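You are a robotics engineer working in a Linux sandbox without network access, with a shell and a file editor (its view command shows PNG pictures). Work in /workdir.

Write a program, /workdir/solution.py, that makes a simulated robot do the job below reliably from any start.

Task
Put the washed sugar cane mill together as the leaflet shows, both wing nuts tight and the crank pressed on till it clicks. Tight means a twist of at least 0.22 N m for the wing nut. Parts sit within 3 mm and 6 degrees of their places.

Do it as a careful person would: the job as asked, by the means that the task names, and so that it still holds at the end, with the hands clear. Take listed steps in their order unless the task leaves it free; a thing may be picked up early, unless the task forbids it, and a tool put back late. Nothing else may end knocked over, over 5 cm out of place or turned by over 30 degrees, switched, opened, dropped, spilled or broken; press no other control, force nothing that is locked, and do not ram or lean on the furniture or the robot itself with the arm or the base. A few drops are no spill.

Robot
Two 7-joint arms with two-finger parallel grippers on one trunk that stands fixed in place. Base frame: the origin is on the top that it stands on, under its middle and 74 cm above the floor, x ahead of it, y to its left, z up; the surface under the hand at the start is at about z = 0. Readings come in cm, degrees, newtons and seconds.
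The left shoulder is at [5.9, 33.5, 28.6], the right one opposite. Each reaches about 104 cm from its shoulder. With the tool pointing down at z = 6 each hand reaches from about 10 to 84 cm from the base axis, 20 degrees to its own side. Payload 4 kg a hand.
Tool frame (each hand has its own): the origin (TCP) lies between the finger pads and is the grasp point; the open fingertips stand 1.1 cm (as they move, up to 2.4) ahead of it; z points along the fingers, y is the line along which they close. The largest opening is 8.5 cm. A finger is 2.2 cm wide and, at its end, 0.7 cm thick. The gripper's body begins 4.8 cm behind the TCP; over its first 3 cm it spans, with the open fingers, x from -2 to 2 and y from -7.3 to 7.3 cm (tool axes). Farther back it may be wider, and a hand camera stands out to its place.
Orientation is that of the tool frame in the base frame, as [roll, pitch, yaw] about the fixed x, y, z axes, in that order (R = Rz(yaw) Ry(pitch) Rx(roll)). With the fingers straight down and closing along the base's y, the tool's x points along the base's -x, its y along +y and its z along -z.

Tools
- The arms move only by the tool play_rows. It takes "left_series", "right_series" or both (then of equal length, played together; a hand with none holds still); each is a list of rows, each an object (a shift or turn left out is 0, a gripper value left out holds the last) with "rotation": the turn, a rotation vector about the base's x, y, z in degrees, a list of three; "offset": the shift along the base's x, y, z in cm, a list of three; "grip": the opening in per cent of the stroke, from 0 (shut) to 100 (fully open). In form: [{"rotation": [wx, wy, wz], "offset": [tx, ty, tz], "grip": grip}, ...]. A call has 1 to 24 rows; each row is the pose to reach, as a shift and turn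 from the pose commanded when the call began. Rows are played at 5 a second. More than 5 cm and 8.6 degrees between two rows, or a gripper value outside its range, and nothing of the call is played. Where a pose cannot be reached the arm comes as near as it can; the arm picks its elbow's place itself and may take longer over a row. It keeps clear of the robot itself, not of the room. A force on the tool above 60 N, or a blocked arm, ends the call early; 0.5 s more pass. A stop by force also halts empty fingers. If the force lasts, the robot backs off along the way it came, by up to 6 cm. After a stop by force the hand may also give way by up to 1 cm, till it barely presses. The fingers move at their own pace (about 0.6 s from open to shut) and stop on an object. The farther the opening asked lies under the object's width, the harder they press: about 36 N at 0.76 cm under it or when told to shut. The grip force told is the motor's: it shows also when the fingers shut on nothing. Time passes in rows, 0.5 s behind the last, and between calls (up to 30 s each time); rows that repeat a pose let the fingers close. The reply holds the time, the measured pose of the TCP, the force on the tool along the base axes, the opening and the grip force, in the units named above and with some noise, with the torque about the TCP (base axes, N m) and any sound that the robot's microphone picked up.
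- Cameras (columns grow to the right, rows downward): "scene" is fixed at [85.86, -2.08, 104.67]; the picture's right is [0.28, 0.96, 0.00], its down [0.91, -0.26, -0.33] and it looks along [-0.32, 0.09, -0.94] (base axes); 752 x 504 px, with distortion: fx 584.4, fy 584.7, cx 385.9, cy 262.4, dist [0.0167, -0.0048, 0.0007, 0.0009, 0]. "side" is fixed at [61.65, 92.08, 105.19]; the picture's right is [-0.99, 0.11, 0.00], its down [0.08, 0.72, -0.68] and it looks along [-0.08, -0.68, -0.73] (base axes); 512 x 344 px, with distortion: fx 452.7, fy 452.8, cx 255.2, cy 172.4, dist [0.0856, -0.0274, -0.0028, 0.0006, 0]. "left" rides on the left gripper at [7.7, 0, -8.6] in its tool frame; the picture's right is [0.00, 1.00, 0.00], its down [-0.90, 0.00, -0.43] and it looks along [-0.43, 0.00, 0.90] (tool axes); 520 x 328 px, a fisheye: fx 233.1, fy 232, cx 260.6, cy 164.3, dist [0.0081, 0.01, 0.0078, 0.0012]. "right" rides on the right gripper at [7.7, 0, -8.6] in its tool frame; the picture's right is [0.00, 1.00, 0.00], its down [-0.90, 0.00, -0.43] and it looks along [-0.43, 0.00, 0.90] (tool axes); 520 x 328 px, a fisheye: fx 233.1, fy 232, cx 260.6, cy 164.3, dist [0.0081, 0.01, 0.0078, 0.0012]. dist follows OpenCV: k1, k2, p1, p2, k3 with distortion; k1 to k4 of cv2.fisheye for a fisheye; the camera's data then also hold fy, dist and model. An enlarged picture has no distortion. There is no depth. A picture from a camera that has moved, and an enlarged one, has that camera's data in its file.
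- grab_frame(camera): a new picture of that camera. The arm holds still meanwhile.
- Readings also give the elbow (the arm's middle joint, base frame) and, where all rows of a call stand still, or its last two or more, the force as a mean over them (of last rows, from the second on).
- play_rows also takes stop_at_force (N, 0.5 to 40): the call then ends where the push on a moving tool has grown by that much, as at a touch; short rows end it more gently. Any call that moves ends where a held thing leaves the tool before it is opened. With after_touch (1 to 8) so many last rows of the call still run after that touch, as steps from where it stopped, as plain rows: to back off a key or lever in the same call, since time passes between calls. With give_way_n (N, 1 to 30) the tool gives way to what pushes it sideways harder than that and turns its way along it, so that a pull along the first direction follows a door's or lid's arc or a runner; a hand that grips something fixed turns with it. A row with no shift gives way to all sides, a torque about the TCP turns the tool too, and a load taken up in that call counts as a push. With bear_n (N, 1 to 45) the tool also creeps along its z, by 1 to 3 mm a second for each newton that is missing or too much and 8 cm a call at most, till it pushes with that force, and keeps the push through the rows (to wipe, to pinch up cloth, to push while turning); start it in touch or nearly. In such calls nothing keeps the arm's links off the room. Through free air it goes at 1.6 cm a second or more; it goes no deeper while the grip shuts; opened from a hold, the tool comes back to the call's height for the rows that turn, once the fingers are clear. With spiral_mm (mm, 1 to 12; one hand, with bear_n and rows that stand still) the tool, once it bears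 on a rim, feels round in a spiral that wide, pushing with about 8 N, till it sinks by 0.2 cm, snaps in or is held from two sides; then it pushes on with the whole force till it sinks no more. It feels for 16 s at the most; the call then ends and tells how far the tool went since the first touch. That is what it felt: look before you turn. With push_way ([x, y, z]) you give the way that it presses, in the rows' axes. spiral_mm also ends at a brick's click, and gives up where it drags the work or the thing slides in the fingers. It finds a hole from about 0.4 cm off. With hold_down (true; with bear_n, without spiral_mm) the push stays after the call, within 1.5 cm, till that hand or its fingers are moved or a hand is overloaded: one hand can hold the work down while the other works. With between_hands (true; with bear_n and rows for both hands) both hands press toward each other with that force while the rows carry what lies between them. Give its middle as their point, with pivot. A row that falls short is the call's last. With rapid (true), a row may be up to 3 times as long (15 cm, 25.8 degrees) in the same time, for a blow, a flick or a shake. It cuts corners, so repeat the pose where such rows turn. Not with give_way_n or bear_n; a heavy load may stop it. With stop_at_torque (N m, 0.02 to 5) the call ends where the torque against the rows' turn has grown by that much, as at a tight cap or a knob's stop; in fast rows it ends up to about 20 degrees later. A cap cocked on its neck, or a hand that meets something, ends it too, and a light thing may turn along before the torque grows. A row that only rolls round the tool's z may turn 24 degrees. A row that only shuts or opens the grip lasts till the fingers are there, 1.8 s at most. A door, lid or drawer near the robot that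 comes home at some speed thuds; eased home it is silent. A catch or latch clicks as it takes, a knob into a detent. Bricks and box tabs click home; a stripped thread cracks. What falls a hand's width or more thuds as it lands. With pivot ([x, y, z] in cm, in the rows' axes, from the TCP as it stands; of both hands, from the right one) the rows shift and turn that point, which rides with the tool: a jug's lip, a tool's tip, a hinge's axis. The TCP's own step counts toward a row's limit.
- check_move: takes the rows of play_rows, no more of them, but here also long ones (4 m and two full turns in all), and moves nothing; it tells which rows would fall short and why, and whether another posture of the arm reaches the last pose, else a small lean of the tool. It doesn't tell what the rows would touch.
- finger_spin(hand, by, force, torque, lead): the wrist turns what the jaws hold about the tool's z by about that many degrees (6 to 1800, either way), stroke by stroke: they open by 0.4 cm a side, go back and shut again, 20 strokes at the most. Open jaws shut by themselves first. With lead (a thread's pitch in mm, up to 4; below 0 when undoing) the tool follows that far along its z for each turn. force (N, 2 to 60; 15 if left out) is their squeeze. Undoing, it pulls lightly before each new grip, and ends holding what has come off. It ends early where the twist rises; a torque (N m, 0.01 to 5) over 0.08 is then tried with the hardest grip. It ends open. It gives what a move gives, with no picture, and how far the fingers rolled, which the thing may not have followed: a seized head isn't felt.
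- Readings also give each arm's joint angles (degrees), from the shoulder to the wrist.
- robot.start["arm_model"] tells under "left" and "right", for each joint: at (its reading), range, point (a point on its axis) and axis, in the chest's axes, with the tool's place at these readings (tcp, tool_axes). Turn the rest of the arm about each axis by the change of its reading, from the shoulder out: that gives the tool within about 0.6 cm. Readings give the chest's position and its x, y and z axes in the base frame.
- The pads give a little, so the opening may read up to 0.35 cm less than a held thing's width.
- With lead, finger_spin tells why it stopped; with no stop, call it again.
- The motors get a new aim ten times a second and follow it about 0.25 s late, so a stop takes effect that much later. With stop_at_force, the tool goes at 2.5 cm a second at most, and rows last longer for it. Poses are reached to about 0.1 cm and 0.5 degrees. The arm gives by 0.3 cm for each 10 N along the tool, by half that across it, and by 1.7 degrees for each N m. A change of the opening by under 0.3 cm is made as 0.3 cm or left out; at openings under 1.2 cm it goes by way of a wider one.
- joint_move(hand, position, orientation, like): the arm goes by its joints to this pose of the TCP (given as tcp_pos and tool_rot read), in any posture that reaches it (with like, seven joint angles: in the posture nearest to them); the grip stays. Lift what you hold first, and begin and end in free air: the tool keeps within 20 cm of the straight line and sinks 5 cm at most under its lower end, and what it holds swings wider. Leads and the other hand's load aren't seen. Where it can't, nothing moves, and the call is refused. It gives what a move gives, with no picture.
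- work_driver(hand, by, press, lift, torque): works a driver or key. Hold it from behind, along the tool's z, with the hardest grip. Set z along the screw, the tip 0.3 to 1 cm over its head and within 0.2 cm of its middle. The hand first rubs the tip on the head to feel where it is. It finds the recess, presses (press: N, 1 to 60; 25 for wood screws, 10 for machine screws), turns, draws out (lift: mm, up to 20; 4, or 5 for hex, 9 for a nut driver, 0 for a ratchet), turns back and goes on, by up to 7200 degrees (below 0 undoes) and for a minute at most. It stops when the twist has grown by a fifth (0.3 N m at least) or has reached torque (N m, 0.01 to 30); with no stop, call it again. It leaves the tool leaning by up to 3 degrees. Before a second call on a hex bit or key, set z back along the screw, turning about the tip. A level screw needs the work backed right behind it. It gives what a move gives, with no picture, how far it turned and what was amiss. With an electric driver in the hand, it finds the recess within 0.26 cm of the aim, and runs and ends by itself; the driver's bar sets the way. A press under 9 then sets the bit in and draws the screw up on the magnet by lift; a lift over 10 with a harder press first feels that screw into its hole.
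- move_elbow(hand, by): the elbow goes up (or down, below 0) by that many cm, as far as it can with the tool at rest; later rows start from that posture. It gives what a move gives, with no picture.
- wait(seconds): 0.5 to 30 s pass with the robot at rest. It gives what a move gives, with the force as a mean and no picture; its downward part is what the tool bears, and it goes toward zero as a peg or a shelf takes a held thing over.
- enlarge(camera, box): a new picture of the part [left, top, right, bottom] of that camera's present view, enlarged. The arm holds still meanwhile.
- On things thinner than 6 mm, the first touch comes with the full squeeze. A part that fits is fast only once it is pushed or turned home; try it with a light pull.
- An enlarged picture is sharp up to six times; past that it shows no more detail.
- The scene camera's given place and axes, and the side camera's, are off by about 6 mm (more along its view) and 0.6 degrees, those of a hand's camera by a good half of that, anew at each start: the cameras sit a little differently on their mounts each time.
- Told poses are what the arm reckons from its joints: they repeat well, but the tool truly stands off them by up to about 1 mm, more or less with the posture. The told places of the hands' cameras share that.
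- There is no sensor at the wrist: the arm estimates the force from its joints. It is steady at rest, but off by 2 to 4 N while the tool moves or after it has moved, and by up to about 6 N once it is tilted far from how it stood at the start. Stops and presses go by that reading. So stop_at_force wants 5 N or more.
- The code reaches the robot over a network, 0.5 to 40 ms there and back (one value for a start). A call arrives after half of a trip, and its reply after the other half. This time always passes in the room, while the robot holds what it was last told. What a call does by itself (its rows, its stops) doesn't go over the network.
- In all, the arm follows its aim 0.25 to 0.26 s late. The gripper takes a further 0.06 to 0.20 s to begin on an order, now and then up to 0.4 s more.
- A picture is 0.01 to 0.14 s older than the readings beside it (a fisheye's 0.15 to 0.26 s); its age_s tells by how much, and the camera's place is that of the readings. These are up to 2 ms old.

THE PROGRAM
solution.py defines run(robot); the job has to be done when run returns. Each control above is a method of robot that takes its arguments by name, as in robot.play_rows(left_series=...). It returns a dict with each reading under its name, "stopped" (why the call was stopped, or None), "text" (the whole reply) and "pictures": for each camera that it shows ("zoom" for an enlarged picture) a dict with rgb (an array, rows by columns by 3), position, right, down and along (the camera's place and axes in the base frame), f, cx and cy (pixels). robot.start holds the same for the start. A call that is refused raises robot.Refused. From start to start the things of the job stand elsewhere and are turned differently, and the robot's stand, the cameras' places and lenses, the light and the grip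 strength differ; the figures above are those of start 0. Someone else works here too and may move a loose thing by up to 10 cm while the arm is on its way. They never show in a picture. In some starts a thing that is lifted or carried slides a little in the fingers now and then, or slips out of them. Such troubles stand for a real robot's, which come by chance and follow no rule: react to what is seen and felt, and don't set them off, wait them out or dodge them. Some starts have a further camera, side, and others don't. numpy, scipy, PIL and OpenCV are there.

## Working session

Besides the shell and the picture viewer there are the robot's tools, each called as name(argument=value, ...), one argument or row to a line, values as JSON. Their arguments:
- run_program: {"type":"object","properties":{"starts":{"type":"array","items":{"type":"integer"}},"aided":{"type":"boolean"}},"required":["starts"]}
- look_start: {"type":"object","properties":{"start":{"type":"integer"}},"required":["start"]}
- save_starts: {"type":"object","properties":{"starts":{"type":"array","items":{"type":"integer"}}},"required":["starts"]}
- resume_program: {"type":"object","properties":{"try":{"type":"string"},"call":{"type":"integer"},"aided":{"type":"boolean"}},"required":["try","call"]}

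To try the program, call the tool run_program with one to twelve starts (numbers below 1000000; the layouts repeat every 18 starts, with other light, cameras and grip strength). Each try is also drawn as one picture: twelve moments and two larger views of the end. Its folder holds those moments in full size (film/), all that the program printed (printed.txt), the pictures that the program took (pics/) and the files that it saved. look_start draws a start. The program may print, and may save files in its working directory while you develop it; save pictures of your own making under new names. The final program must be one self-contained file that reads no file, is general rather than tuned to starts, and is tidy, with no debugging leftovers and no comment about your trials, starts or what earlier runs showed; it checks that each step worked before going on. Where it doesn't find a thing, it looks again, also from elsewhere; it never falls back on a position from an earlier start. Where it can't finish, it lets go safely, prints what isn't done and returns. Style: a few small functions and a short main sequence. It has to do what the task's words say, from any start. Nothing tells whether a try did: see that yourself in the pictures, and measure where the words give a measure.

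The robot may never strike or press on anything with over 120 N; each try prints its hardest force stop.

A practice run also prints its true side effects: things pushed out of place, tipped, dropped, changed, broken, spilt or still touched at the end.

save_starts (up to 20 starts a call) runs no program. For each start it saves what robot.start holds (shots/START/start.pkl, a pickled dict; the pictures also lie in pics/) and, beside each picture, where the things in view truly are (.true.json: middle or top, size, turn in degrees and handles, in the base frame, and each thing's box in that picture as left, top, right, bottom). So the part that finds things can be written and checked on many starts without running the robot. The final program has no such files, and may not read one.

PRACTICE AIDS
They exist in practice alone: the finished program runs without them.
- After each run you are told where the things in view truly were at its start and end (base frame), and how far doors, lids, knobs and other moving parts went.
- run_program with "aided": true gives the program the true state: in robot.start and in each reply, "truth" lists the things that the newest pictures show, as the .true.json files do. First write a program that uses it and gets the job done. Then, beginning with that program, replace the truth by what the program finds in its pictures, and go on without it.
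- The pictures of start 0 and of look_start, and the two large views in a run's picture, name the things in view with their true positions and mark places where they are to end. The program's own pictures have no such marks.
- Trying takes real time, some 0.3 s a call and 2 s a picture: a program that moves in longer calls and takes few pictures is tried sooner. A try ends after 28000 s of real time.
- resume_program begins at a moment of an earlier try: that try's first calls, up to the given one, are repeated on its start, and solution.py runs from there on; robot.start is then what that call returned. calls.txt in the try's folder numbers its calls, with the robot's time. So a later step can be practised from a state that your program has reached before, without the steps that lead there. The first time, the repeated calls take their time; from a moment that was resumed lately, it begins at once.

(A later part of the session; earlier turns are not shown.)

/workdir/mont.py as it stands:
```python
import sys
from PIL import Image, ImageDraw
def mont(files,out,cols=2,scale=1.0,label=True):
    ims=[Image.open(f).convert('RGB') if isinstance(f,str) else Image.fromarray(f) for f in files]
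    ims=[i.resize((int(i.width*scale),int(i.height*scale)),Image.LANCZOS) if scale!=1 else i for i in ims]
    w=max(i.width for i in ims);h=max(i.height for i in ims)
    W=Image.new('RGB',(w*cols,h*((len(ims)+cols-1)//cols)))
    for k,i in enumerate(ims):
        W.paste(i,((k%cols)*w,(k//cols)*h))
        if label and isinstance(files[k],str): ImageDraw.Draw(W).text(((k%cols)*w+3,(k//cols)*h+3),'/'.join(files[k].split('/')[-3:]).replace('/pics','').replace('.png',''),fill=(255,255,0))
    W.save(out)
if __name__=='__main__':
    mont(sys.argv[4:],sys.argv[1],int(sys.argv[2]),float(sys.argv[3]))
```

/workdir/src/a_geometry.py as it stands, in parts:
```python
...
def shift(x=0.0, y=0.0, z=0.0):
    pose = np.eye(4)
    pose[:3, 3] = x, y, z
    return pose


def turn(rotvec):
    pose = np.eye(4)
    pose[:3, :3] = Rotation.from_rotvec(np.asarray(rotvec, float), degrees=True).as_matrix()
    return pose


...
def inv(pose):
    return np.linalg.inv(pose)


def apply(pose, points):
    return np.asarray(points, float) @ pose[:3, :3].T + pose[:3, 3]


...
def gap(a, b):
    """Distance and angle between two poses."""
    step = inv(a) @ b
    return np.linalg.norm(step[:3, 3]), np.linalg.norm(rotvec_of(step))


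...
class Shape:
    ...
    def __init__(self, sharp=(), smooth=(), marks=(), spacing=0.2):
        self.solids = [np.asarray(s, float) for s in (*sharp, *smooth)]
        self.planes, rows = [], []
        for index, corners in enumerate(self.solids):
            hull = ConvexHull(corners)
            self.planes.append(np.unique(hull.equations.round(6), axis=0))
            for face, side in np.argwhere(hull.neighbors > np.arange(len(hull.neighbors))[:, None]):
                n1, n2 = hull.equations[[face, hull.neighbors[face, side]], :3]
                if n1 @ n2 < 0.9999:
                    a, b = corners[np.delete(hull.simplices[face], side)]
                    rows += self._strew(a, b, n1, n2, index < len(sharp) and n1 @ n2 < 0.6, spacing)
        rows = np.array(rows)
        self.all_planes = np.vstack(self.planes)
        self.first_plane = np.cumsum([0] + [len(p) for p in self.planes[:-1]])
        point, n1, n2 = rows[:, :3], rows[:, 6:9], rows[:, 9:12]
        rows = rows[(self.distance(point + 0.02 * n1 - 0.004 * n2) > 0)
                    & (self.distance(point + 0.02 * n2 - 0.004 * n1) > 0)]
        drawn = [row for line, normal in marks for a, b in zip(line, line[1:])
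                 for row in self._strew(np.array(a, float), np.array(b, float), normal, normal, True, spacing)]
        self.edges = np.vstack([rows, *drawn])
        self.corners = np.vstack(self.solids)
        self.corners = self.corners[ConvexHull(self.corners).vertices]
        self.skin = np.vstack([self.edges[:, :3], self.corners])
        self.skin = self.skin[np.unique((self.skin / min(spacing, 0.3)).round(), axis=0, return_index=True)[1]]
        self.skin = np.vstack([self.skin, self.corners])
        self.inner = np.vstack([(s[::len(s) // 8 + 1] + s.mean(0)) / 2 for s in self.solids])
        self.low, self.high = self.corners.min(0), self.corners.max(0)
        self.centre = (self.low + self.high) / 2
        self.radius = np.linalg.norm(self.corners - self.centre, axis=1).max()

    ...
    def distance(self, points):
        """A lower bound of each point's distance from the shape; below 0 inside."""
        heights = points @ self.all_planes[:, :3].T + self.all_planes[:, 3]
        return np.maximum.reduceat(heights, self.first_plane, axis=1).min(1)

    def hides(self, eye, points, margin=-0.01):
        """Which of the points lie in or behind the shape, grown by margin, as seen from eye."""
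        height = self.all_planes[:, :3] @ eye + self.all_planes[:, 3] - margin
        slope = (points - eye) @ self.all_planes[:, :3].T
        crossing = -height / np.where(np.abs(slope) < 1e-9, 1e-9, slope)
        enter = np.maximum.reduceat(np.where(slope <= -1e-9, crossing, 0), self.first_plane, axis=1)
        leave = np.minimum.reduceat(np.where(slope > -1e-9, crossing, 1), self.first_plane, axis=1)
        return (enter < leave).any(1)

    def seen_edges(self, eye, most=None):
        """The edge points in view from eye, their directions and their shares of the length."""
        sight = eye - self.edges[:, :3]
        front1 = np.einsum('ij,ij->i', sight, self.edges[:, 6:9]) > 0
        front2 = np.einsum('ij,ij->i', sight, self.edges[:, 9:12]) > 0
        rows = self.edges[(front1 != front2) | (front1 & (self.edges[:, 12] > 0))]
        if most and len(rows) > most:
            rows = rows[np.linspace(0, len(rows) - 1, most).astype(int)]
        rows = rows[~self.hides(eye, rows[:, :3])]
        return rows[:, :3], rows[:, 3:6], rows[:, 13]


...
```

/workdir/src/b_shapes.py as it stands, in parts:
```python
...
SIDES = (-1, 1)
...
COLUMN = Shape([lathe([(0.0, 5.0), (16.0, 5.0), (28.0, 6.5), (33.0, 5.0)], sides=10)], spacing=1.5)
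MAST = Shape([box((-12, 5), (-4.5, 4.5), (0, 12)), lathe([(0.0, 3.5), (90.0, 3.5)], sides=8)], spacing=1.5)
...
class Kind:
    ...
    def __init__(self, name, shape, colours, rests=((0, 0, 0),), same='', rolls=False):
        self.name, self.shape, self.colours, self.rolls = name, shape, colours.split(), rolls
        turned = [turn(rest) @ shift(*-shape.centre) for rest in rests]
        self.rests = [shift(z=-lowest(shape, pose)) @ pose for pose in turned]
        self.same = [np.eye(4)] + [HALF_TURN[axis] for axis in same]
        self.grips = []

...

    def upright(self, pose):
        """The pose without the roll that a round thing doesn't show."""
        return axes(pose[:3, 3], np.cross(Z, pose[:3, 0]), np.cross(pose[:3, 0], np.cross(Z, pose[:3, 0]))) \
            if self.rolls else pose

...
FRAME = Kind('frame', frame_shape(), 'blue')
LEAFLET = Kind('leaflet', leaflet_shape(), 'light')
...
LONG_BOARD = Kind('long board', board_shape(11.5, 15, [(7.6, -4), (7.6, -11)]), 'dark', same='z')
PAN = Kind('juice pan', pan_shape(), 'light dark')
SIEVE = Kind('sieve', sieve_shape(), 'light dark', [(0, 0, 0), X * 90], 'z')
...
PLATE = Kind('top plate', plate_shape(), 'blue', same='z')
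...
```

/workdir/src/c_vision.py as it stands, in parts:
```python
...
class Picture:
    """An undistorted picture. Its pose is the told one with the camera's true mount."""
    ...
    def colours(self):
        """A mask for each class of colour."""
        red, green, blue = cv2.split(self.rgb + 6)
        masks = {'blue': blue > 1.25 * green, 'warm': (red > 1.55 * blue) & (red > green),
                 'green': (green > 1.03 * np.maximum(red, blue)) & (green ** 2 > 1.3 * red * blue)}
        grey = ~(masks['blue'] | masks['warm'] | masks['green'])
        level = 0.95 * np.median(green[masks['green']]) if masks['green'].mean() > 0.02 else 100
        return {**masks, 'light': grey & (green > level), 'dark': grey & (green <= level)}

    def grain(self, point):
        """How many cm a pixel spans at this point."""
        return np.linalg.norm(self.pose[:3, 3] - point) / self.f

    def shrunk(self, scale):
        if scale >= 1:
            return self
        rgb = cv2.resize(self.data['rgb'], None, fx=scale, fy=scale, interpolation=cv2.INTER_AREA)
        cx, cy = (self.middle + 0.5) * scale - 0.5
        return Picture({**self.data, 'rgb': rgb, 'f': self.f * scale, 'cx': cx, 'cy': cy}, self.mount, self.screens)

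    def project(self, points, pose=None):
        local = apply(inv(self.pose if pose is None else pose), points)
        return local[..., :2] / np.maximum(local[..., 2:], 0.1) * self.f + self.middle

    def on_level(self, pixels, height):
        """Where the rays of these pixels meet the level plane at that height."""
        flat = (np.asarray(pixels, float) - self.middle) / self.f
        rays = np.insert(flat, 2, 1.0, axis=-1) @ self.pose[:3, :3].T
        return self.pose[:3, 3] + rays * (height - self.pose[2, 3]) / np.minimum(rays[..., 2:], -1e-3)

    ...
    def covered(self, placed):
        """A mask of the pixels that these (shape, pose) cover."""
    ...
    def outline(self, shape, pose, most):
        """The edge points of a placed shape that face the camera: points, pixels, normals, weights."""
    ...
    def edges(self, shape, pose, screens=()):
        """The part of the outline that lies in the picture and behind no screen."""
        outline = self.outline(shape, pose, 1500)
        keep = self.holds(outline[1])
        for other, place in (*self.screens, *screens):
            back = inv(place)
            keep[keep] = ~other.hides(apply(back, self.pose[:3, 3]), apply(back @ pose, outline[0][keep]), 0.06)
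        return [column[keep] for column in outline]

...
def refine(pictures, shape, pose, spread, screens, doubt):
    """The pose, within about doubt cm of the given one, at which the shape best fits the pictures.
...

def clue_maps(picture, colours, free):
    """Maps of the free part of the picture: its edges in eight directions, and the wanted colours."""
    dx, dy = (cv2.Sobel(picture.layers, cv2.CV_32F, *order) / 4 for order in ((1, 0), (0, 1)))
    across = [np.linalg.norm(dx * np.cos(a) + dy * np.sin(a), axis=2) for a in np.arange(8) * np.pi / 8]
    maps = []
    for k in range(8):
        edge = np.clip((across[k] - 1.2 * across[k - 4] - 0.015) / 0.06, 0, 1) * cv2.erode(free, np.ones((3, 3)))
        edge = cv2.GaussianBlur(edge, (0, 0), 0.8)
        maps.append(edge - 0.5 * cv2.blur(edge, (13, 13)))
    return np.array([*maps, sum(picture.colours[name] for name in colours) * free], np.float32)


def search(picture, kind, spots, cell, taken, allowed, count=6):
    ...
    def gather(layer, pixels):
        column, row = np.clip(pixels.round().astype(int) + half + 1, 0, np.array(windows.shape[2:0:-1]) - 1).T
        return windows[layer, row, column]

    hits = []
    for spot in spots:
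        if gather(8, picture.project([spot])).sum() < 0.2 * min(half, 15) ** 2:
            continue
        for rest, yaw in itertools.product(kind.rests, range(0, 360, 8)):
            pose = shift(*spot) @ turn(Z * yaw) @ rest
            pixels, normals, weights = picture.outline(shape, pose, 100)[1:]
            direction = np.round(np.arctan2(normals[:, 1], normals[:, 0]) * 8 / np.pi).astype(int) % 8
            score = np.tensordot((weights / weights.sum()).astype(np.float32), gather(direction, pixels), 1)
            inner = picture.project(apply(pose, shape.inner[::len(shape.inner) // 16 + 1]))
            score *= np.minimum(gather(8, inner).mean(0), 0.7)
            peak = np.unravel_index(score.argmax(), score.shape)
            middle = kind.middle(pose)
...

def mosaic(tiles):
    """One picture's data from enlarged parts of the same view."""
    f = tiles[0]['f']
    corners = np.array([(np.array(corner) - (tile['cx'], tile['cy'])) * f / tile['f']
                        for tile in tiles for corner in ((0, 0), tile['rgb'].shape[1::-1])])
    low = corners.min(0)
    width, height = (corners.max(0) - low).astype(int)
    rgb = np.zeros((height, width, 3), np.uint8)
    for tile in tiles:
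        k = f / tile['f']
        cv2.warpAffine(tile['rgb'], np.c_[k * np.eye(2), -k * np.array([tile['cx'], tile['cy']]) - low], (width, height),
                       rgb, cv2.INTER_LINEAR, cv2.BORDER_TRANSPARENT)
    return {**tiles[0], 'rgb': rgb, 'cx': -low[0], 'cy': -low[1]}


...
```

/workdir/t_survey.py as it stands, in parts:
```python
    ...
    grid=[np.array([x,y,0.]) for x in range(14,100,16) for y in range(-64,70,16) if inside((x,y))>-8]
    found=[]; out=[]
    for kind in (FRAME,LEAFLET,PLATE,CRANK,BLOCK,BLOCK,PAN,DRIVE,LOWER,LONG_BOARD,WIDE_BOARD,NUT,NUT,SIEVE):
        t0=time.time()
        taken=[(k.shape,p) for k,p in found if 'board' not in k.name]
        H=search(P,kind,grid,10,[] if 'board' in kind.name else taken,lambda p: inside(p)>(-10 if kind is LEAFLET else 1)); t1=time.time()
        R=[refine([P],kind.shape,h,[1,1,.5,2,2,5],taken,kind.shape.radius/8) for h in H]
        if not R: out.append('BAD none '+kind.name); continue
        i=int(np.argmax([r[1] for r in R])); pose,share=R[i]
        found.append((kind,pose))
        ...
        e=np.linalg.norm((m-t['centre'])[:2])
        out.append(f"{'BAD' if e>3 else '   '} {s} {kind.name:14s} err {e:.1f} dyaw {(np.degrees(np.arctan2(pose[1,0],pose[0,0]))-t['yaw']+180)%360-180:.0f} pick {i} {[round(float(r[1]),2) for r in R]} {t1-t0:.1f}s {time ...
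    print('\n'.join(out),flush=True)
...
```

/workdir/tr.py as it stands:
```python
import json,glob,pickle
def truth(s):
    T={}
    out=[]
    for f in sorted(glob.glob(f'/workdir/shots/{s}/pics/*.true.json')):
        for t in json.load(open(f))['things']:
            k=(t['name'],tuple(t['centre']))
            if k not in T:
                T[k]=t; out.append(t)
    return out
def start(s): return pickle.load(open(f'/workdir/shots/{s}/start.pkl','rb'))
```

View /tmp/a.png

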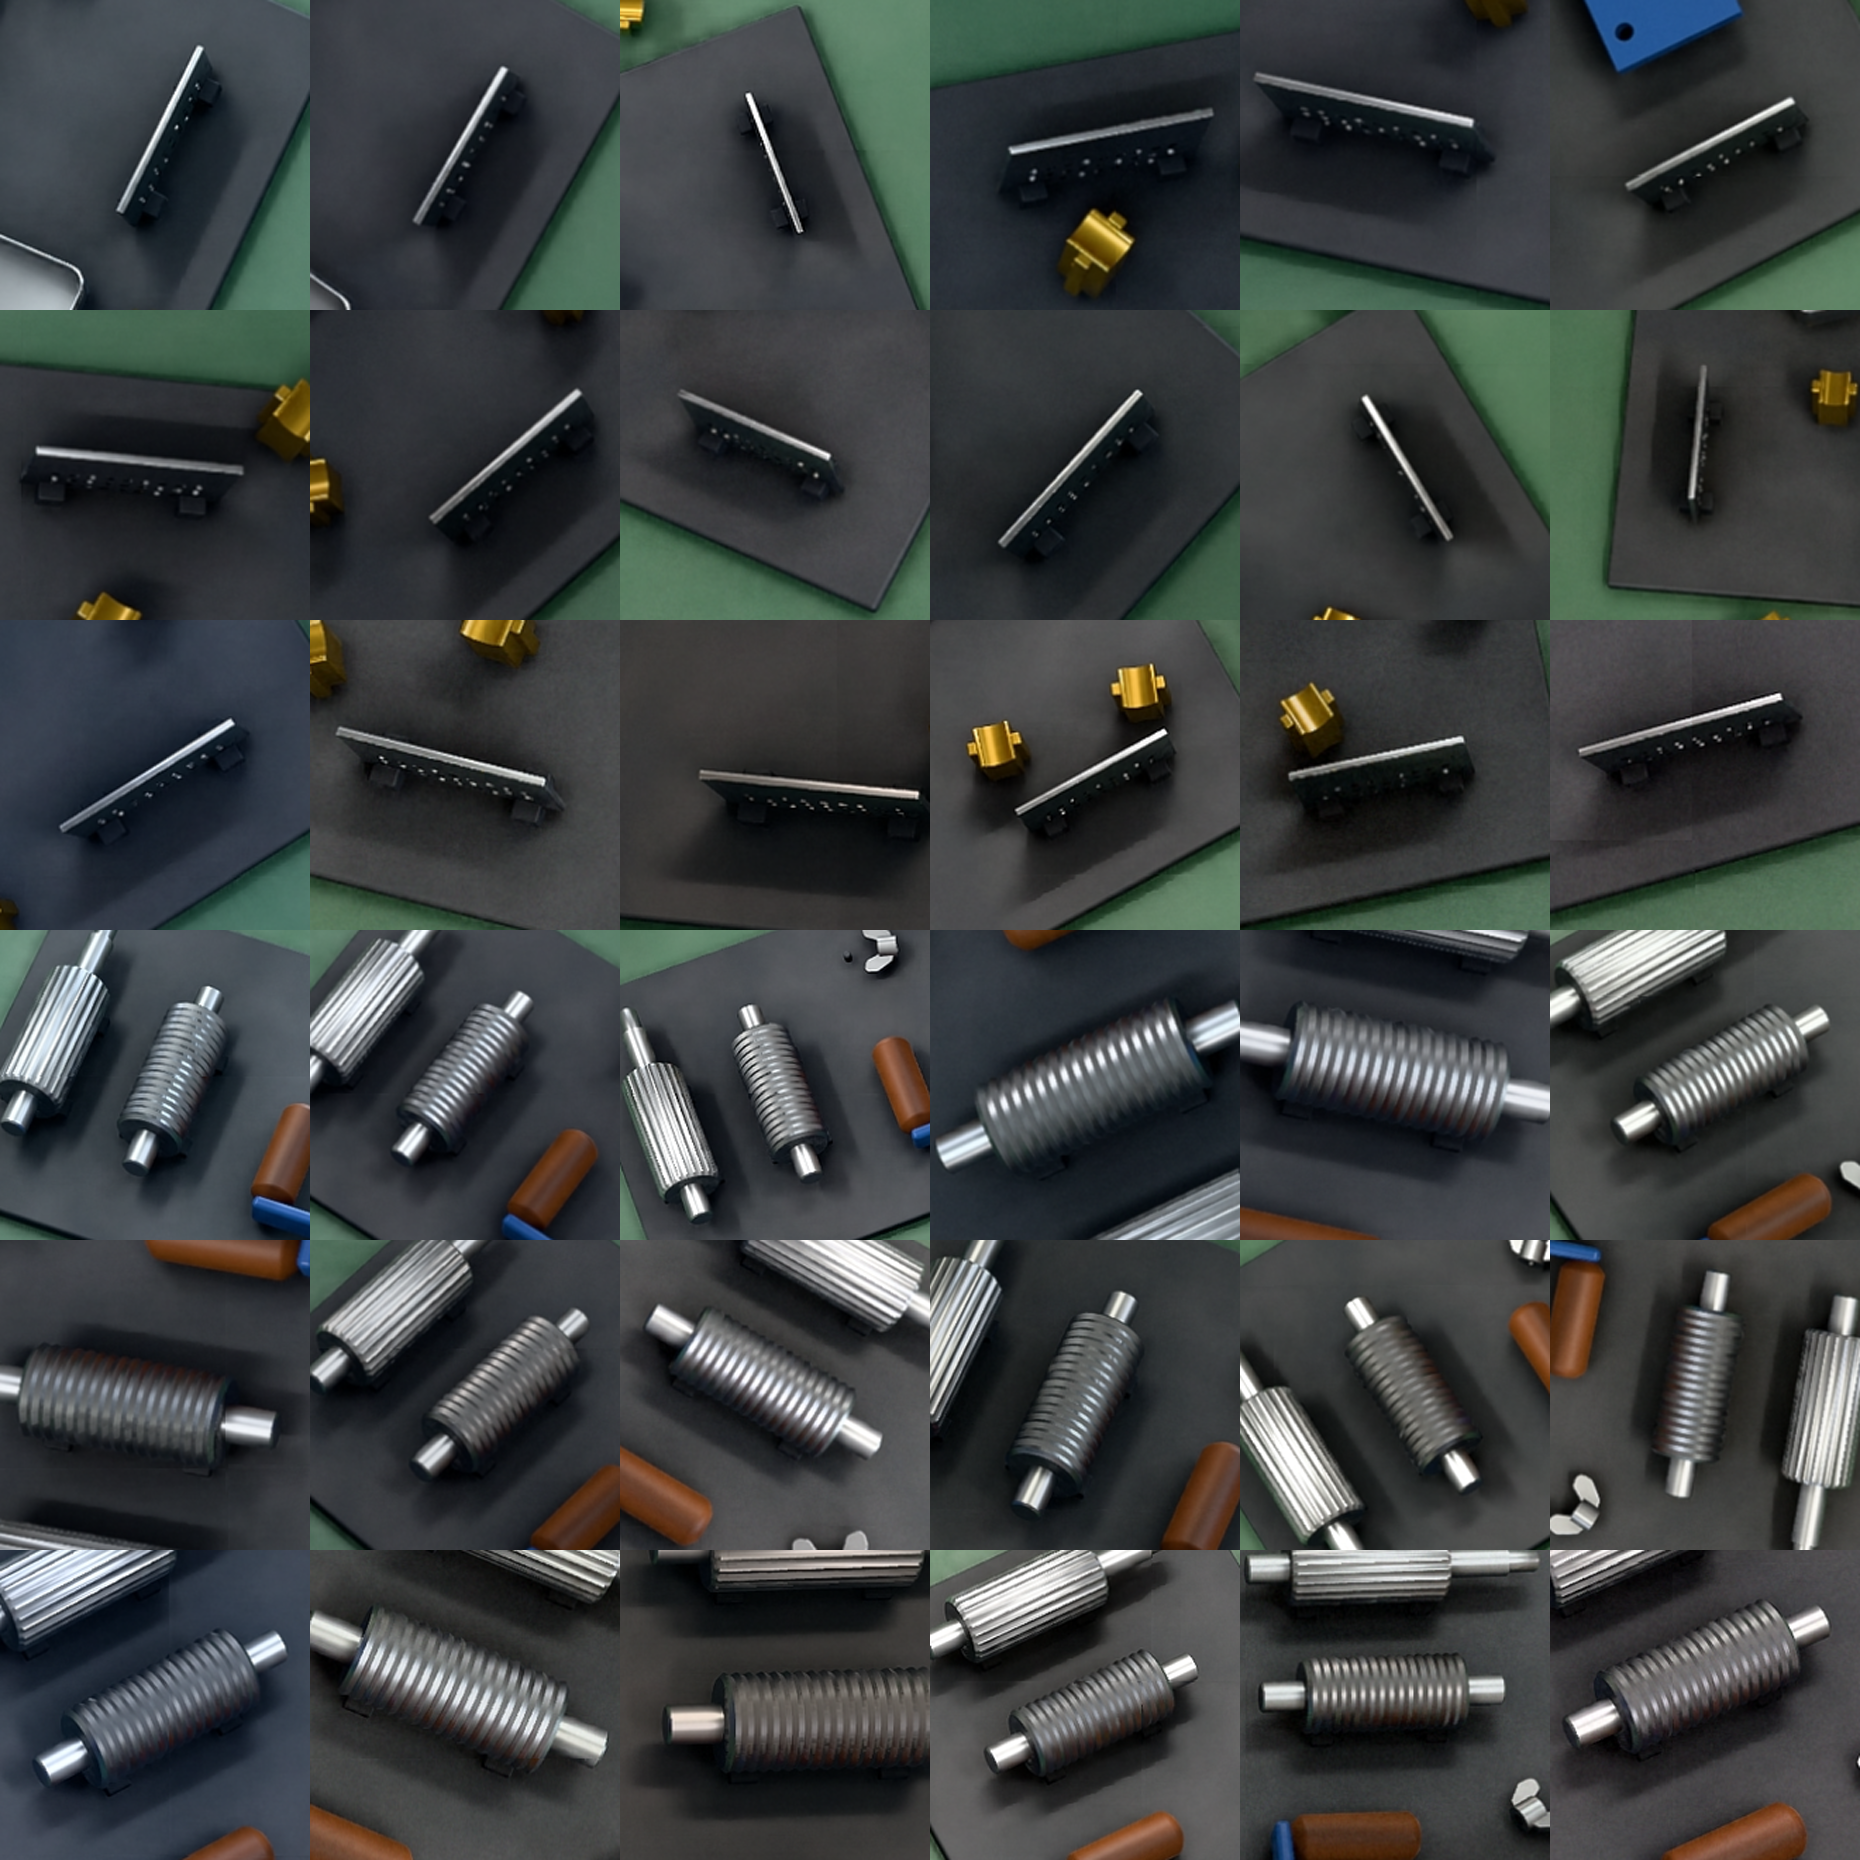

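View /tmp/b.png

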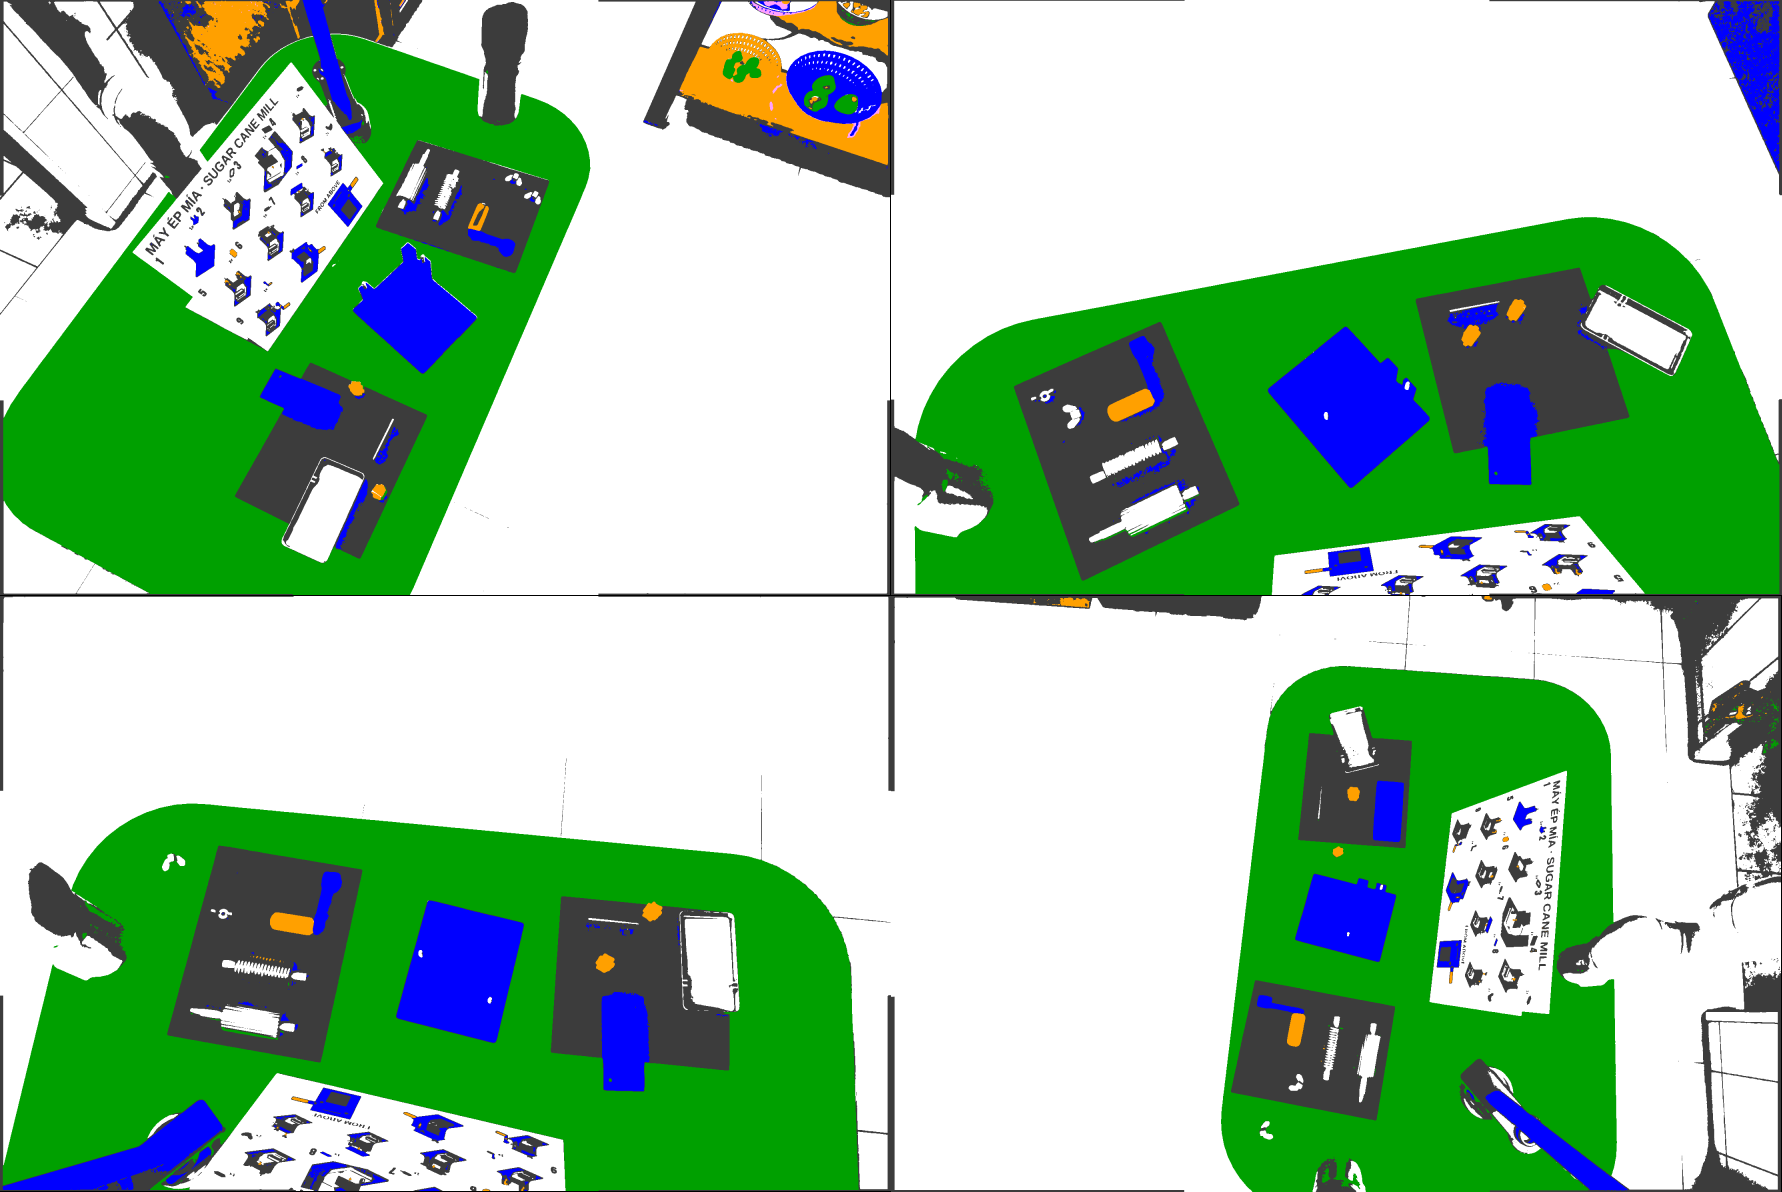

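```bash
cd /workdir; python3 - <<'EOF'
s=open('src/a_geometry.py').read()
s=s.replace('''        self.inner = np.vstack([(s[::len(s) // 8 + 1] + s.mean(0)) / 2 for s in self.solids])
''','')
a=s.index("    def hides(self"); b=s.index("    def seen_edges")
s=s[:a]+'''    def entry(self, eye, points, margin=0.0):
        """At what share of the way from eye to each point the shape, grown by margin, begins; inf if not."""
        height = self.all_planes[:, :3] @ eye + self.all_planes[:, 3] - margin
        slope = (points - eye) @ self.all_planes[:, :3].T
        crossing = -height / np.where(np.abs(slope) < 1e-9, 1e-9, slope)
        enter = np.maximum.reduceat(np.where(slope <= -1e-9, crossing, 0), self.first_plane, axis=1)
        leave = np.minimum.reduceat(np.where(slope > -1e-9, crossing, np.inf), self.first_plane, axis=1)
        return np.where(enter < leave, enter, np.inf).min(1)

    def top(self, pose):
        """Some points on the faces that look up when the shape has this pose."""
        corners, back = apply(pose, self.corners), inv(pose)
        below = np.random.default_rng(0).uniform(corners.min(0), corners.max(0), (400, 3))
        eye = apply(back, 500 * Z)
        rays = apply(back, below) - eye
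        share = self.entry(eye, eye + rays)
        points = eye + rays[share < 2] * share[share < 2, None]
        return points[self.distance(points + 0.05 * back[:3, 2]) > 0.04][:50]

'''+s[b:]
s=s.replace("rows = rows[~self.hides(eye, rows[:, :3])]","rows = rows[self.entry(eye, rows[:, :3], -0.01) > 1]")
open('src/a_geometry.py','w').write(s)

s=open('src/b_shapes.py').read()
s=s.replace("'light dark'","'light'")
s=s.replace('''        self.same = [''','''        self.tops = [shape.top(rest) for rest in self.rests]
        self.same = [''')
s=s.replace('''    def upright(self''','''    def rest_of(self, pose):
        """The number of the rest that is nearest to this pose."""
        return int(np.argmax([max((self.upright(pose) @ same)[2, :3] @ rest[2, :3] for same in self.same)
                              for rest in self.rests]))

    def upright(self''')
open('src/b_shapes.py','w').write(s)

s=open('src/c_vision.py').read()
s=s.replace("cv2.split(self.rgb + 6)","cv2.split(self.rgb + 12)")
s=s.replace("masks = {'blue': blue > 1.25 * green, 'warm': (red > 1.55 * blue) & (red > green),","masks = {'blue': (blue > 1.2 * green) & (blue > 1.55 * red), 'warm': (red > 1.4 * blue) & (red > green),")
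s=s.replace("level = 0.95 * np.median","level = 0.85 * np.median")
s=s.replace("keep[keep] = ~other.hides(apply(back, self.pose[:3, 3]), apply(back @ pose, outline[0][keep]), 0.06)","keep[keep] = other.entry(apply(back, self.pose[:3, 3]), apply(back @ pose, outline[0][keep]), 0.06) > 1")
a=s.index("def clue_maps"); b=s.index("def mosaic")
s=s[:a]+'''class Clues:
    """Small maps of where a picture shows the colours of a kind, and edges in eight directions."""

    def __init__(self, picture, kind, area, cell, hidden):
        scale = min(1.0, picture.grain(area) * 20 / kind.shape.radius)
        self.picture, self.kind = picture.shrunk(scale), kind
        self.half = int(cell / self.picture.grain(area)) + 1
        free, colour = (cv2.resize(mask.astype(np.float32), None, fx=scale, fy=scale, interpolation=cv2.INTER_AREA)
                        for mask in (~hidden, sum(picture.colours[name] for name in kind.colours) * ~hidden))
        dx, dy = (cv2.Sobel(self.picture.layers, cv2.CV_32F, *order) / 4 for order in ((1, 0), (0, 1)))
        across = [np.linalg.norm(dx * np.cos(a) + dy * np.sin(a), axis=2) for a in np.arange(8) * np.pi / 8]
        edges = [cv2.GaussianBlur(np.clip((across[k] - 1.2 * across[k - 4] - 0.015) / 0.06, 0, 1) * free, (0, 0), 0.8)
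                 for k in range(8)]
        side = 2 * self.half + 1
        maps = np.pad(np.array([*edges, colour, 1 - free], np.float32), ((0, 0), (side, side), (side, side)))
        maps[9] = np.pad(1 - free, side, constant_values=1)
        self.windows = np.lib.stride_tricks.sliding_window_view(maps, (side, side), (1, 2))

    def mean(self, layer, pixels):
        """The mean of a map over the pixels, for every shift of them within the cell."""
        column, row = np.clip(pixels.round().astype(int) + self.half + 1, 0, np.array(self.windows.shape[2:0:-1]) - 1).T
        return self.windows[layer, row, column].mean(0)

    def best_shift(self, pose, top):
        """The likeness of the picture to the thing, and its pose, at the best shift from this pose."""
        picture, shape = self.picture, self.kind.shape
        pixels, normals = picture.outline(shape, pose, 70)[1:3]
        direction = np.round(np.arctan2(normals[:, 1], normals[:, 0]) * 8 / np.pi).astype(int) % 8
        around = np.vstack([pixels + 2 * normals, pixels - 2 * normals])
        eye, far = (apply(inv(pose), p) for p in (picture.pose[:3, 3], picture.on_level(around, -20.0)))
        around = around[shape.entry(eye, far, shape.radius / 20) > 1]
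        inside = picture.project(apply(pose, top))
        seen = 1 - 0.6 * self.mean(9, inside)
        likeness = (self.mean(8, inside) - 1.3 * self.mean(8, around)) * (0.5 * seen + self.mean(direction, pixels)) / seen ** 2
        peak = np.unravel_index(likeness.argmax(), likeness.shape)
        middle = self.kind.middle(pose)
        there = picture.on_level(picture.project(middle) + peak[::-1] - self.half, middle[2])
        return likeness[peak], shift(*(there - middle)) @ pose


def search(picture, kind, spots, cell, hidden, count=5):
    """(likeness, rough pose) of a kind of thing that rests within cell of the spots, the likeliest first."""
    clues = Clues(picture, kind, np.mean(spots, 0), cell, hidden)
    hits = [clues.best_shift(shift(*spot) @ turn(Z * yaw) @ rest, top)
            for spot in spots if clues.mean(8, clues.picture.project([spot])).sum() > 0.1 * min(clues.half, 15) ** 2
            for rest, top in zip(kind.rests, kind.tops) for yaw in range(0, 180 if 'z' in kind.alike else 360, 8)]
    best = []
    for likeness, pose in sorted(hits, key=lambda hit: -hit[0])[:200]:
        new = all(np.any(np.array(kind.gap(pose, other)) > (0.3 * kind.shape.radius, 20)) for _, other in best)
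        if new and likeness > 0.15 and len(best) < count:
            best.append((likeness, pose))
    return best


'''+s[b:]
s=s.replace("0, 180 if 'z' in kind.alike else 360, 8","0, 360, 8")
open('src/c_vision.py','w').write(s)
s=open('t_survey.py').read()
s=s.replace('''        H=search(P,kind,grid,10,[] if 'board' in kind.name else taken,lambda p: inside(p)>(-10 if kind is LEAFLET else 1)); t1=time.time()
        R=[refine([P],kind.shape,h,[1,1,.5,2,2,5],taken,kind.shape.radius/8) for h in H]''','''        hidden=(cv2.dilate(P.covered(taken+[(MAST,np.eye(4))]+[(COLUMN,shift(6,33*k,0)) for k in SIDES] if kind is not LEAFLET else taken),np.ones((9,9)))|off)>0
        H=search(P,kind,grid,10,hidden); t1=time.time()
        R=[refine([P],kind.shape,h,[1,1,.5,2,2,5],taken,kind.shape.radius/8) for _,h in H]; R=[(p,s+l,s,l) for (p,s),(l,_) in zip(R,H)]''')
s=s.replace("pose,share=R[i]","pose=R[i][0]").replace("[round(float(r[1]),2) for r in R]","' '.join('%.2f/%.2f'%r[2:] for r in R)")
s=s.replace("    found=[]; out=[]","    found=[]; out=[]; off=np.ones(P.size[::-1],np.uint8); cv2.fillConvexPoly(off,P.project(np.c_[table,0*table[:,0]]).astype(np.int32),0); off=cv2.dilate(off,np.ones((9,9)))")
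s=s.replace("(FRAME,LEAFLET,PLATE","(LEAFLET,FRAME,PLATE")
open('t_survey.py','w').write(s)
EOF
export OMP_NUM_THREADS=1 OPENBLAS_NUM_THREADS=1; (python3 t_survey.py 18 21 > /tmp/o1.txt 2>&1 &) ; time python3 t_survey.py 24 29 > /tmp/o2.txt 2>&1; sleep 5;  cat /tmp/o1.txt /tmp/o2.txt
```

```text
    18 leaflet        err 2.4 dyaw -1 pick 0 0.62/0.78 0.16/0.54 0.17/0.53 0.20/0.50 0.13/0.48 0.4s 0.2s
    18 frame          err 1.1 dyaw -1 pick 0 0.82/1.05 0.37/0.84 0.15/0.67 0.20/0.64 0.17/0.61 0.7s 0.4s
    18 top plate      err 1.2 dyaw -1 pick 0 0.94/0.70 0.13/0.60 0.50/0.51 0.52/0.45 0.10/0.44 0.4s 0.2s
    18 crank          err 1.2 dyaw -91 pick 0 0.95/1.22 0.50/1.06 0.40/0.95 0.37/0.74 0.38/0.70 1.3s 0.2s
    18 bearing block  err 1.1 dyaw -1 pick 0 0.85/1.09 0.81/1.08 0.54/0.95 0.57/0.91 0.55/0.90 1.9s 0.1s
    18 bearing block  err 0.9 dyaw 180 pick 0 0.81/1.08 0.41/0.84 0.44/0.84 0.44/0.82 0.45/0.80 1.0s 0.1s
    18 juice pan      err 1.0 dyaw -1 pick 1 0.65/1.12 0.71/1.07 0.16/0.76 0.20/0.74 0.19/0.63 0.6s 0.7s
    18 drive roller   err 1.5 dyaw -92 pick 0 0.61/1.07 0.54/0.92 0.39/0.88 0.39/0.68 0.28/0.67 0.6s 0.2s
    18 lower roller   err 1.5 dyaw -91 pick 0 0.58/1.01 0.29/0.73 0.28/0.62 0.36/0.53 0.29/0.53 0.9s 0.2s
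    18 long board     err 1.2 dyaw -1 pick 0 0.85/1.01 0.27/0.79 0.43/0.74 0.54/0.69 0.58/0.68 0.4s 0.3s
    18 wide board     err 1.0 dyaw -1 pick 0 0.82/1.09 0.80/0.99 0.52/0.86 0.55/0.80 0.08/0.58 0.4s 0.3s
    18 wing nut       err 1.3 dyaw -0 pick 0 0.77/1.14 0.77/1.13 0.67/0.64 0.47/0.62 0.37/0.61 4.3s 0.1s
    18 wing nut       err 1.3 dyaw -1 pick 0 0.77/1.13 0.67/0.64 0.48/0.60 0.32/0.59 0.27/0.58 4.1s 0.1s
    18 sieve          err 1.0 dyaw -1 pick 1 0.63/1.00 0.82/0.94 0.38/0.78 0.67/0.77 0.49/0.71 1.1s 0.4s
BAD 21 leaflet        err 3.8 dyaw 179 pick 2 0.30/0.58 0.19/0.53 0.55/0.53 0.11/0.48 0.10/0.46 0.3s 0.1s
    21 frame          err 0.5 dyaw 0 pick 0 0.82/0.90 0.48/0.78 0.11/0.60 0.20/0.57 0.13/0.57 0.6s 0.4s
    21 top plate      err 0.4 dyaw 180 pick 0 0.65/1.10 0.16/0.50 0.09/0.41 0.24/0.35 0.52/0.35 0.3s 0.5s
    21 crank          err 0.3 dyaw -90 pick 0 0.92/1.25 0.32/0.80 0.28/0.73 0.28/0.69 0.36/0.67 1.0s 0.3s
    21 bearing block  err 0.9 dyaw -180 pick 1 0.70/1.10 0.80/1.06 0.44/0.98 0.45/0.96 0.41/0.91 1.1s 0.1s
    21 bearing block  err 0.8 dyaw -179 pick 0 0.70/1.10 0.44/0.98 0.45/0.96 0.43/0.88 0.48/0.86 1.0s 0.1s
    21 juice pan      err 0.9 dyaw 179 pick 0 0.64/1.04 0.67/0.94 0.28/0.64 0.25/0.62 0.20/0.50 0.5s 0.6s
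    21 drive roller   err 0.1 dyaw -88 pick 0 0.71/1.12 0.36/0.85 0.53/0.84 0.34/0.80 0.23/0.58 0.5s 0.5s
    21 lower roller   err 0.2 dyaw -86 pick 0 0.41/1.07 0.30/0.66 0.20/0.63 0.27/0.51 0.19/0.48 0.7s 0.2s
    21 long board     err 0.7 dyaw -179 pick 0 0.85/1.25 0.42/0.90 0.54/0.79 0.40/0.75 0.37/0.70 0.4s 0.3s
    21 wide board     err 0.7 dyaw -0 pick 0 0.76/1.15 0.45/1.00 0.48/0.95 0.51/0.79 0.60/0.74 0.4s 0.3s
    21 wing nut       err 0.2 dyaw -0 pick 0 0.79/1.25 0.82/0.95 0.40/0.90 0.44/0.68 0.41/0.61 2.1s 0.1s
    21 wing nut       err 0.3 dyaw -179 pick 0 0.82/0.95 0.35/0.53 0.42/0.51 0.46/0.50 0.27/0.50 2.1s 0.1s
    21 sieve          err 0.9 dyaw -1 pick 0 0.74/0.80 0.46/0.76 0.53/0.59 0.51/0.54 0.45/0.52 0.5s 0.3s
<string>:560: RuntimeWarning: Mean of empty slice.
numpy/_core/_methods.py:136: RuntimeWarning: invalid value encountered in divide
  ret = um.true_divide(
BAD 24 leaflet        err 5.8 dyaw -180 pick 1 0.19/0.62 0.45/0.53 0.12/0.51 0.16/0.49 0.18/0.46 0.3s 0.1s
    24 frame          err 1.1 dyaw -0 pick 0 0.81/1.00 0.53/0.98 0.20/0.70 0.11/0.65 0.27/0.64 0.6s 0.4s
    24 top plate      err 1.1 dyaw 0 pick 0 0.73/1.32 0.39/0.59 0.08/0.45 0.08/0.43 0.36/0.35 0.3s 0.5s
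    24 crank          err 1.3 dyaw -90 pick 0 0.94/1.30 0.36/0.84 0.29/0.73 0.36/0.72 0.34/0.70 0.7s 0.2s
    24 bearing block  err 0.9 dyaw 180 pick 0 0.84/1.16 0.72/1.10 0.42/0.89 0.44/0.86 0.40/0.84 1.7s 0.1s
    24 bearing block  err 0.9 dyaw 0 pick 0 0.72/1.10 0.44/0.86 0.40/0.84 0.41/0.83 0.46/0.82 1.5s 0.1s
BAD 24 juice pan      err 39.7 dyaw 80 pick 0 0.37/0.44 0.32/0.43 0.20/0.42 0.13/0.40 0.21/0.39 0.4s 0.5s
    24 drive roller   err 1.2 dyaw -90 pick 0 0.66/1.03 0.61/0.93 0.36/0.69 0.21/0.66 0.33/0.51 0.5s 0.5s
    24 lower roller   err 1.3 dyaw 91 pick 0 0.55/0.91 0.17/0.44 0.35/0.43 0.20/0.42 0.28/0.39 0.7s 0.2s
    24 long board     err 1.0 dyaw -180 pick 0 0.84/1.23 0.46/0.74 0.38/0.73 0.47/0.73 0.54/0.72 0.4s 0.3s
    24 wide board     err 1.0 dyaw 0 pick 0 0.81/1.15 0.65/0.90 0.53/0.88 0.58/0.76 0.47/0.75 0.4s 0.3s
    24 wing nut       err 1.4 dyaw -0 pick 0 0.75/1.17 0.79/0.90 0.43/0.64 0.36/0.63 0.44/0.60 2.5s 0.1s
    24 wing nut       err 1.4 dyaw -179 pick 0 0.79/0.90 0.44/0.60 0.36/0.57 0.46/0.48 0.22/0.47 2.2s 0.1s
    24 sieve          err 0.8 dyaw -0 pick 2 0.60/0.71 0.59/0.66 0.79/0.62 0.43/0.55 0.57/0.53 0.5s 0.3s
BAD 29 leaflet        err 17.6 dyaw -176 pick 1 0.12/0.61 0.40/0.51 0.21/0.51 0.17/0.49 0.16/0.49 0.4s 0.1s
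    29 frame          err 0.8 dyaw -0 pick 0 0.83/0.87 0.48/0.83 0.28/0.57 0.15/0.55 0.21/0.52 0.8s 0.5s
    29 top plate      err 1.4 dyaw 0 pick 0 0.67/1.33 0.34/0.59 0.26/0.56 0.17/0.53 0.50/0.40 0.4s 0.2s
    29 crank          err 0.9 dyaw -90 pick 0 0.94/0.82 0.42/0.76 0.45/0.72 0.42/0.63 0.38/0.63 1.2s 0.2s
    29 bearing block  err 1.5 dyaw 178 pick 1 0.75/0.95 0.81/0.90 0.51/0.85 0.55/0.75 0.40/0.74 4.1s 0.1s
    29 bearing block  err 1.1 dyaw -180 pick 0 0.75/0.95 0.51/0.85 0.55/0.75 0.40/0.74 0.49/0.73 4.1s 0.1s
BAD 29 juice pan      err 61.5 dyaw -114 pick 3 0.21/0.70 0.25/0.69 0.42/0.69 0.42/0.69 0.22/0.63 0.7s 0.3s
    29 drive roller   err 0.8 dyaw -90 pick 0 0.74/1.14 0.65/0.84 0.32/0.55 0.34/0.55 0.28/0.52 0.8s 0.2s
    29 lower roller   err 0.8 dyaw -89 pick 0 0.49/0.87 0.25/0.53 0.24/0.52 0.30/0.51 0.32/0.47 1.1s 0.2s
    29 long board     err 1.1 dyaw -0 pick 0 0.85/1.20 0.61/0.83 0.48/0.66 0.46/0.66 0.48/0.66 0.6s 0.3s
    29 wide board     err 1.0 dyaw -0 pick 0 0.87/1.12 0.53/0.99 0.54/0.85 0.54/0.77 0.49/0.57 0.5s 0.3s
    29 wing nut       err 0.8 dyaw -0 pick 0 0.89/1.17 0.64/0.70 0.48/0.65 0.50/0.61 0.49/0.61 5.3s 0.1s
BAD 29 wing nut       err 66.3 dyaw -116 pick 0 0.50/0.61 0.49/0.61 0.50/0.55 0.47/0.55 0.49/0.54 4.7s 0.1s
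    29 sieve          err 1.4 dyaw -0 pick 0 0.89/0.82 0.46/0.79 0.60/0.71 0.62/0.69 0.56/0.65 1.6s 0.3s
real	0m46.561s
user	0m43.517s
sys	0m2.588s
```

```bash
cd /workdir; cat > /tmp/l2.py <<'EOF'
import sys; sys.path.insert(0,'/workdir')
from devlib import *
from scipy.optimize import least_squares
import tr
L=pickle.load(open('runs/009_start34/log.pkl','rb')); P=Picture(mosaic(L[1:10]),np.eye(4))
pose=shift(19.9,2.1,0)@turn(Z*80); a=np.arctan2(26.5,19.3)
uv=np.array([(-22.0,0.2),(20.1,0.9),(20.05,30.05),(-23.0,29.3)])
px=P.project(apply(pose,np.c_[uv[:,0],-9.65+uv[:,1]*np.cos(a),uv[:,1]*np.sin(a)]))
def f(x):
    M=shift(x[0],x[1],x[5])@turn(Z*x[2])@turn(X*x[3]); return (P.project(apply(M,[(-21,0,0),(21,0,0),(21,x[4],0),(-21,x[4],0)]))-px).ravel()
r=least_squares(f,[29,0,80,60,29,0]); print(r.x,r.fun.round(1))
ims=[]
for s in (24,29):
    L=pickle.load(open(f'runs/009_start{s}/log.pkl','rb')); P=Picture(mosaic(L[1:10]),np.eye(4)); T=tr.truth(s%18)
    t=[t for t in T if 'pan' in t['name']][0]; u,v=P.project(np.array(t['centre'])).astype(int); h=170
    ims+=[P.data['rgb'][v-h:v+h,u-h:u+h],np.repeat(P.colours['light'][v-h:v+h,u-h:u+h,None]*np.uint8(255),3,2)]
    print(np.median(P.rgb[P.colours['green']],0),P.rgb[v,u],np.median(P.rgb[P.colours['dark']],0))
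mont(ims,'/tmp/a.png',4)
EOF
python3 /tmp/l2.py
```

```text
[29.07259753 -0.39179907 81.10658606 59.69949499 29.98759537  0.69411061] [ 0.1  0.5  0.4 -0.5 -0.4  0.7 -0.1 -0.7]
[ 69.56944 101.39785  80.69096] [130.04756 133.28331 138.25006] [49.13953  52.93622  58.612766]
[ 83.09051  112.954544  84.75704 ] [110.45362 110.12471 106.62314] [57.13635  58.021507 56.52938 ]
```

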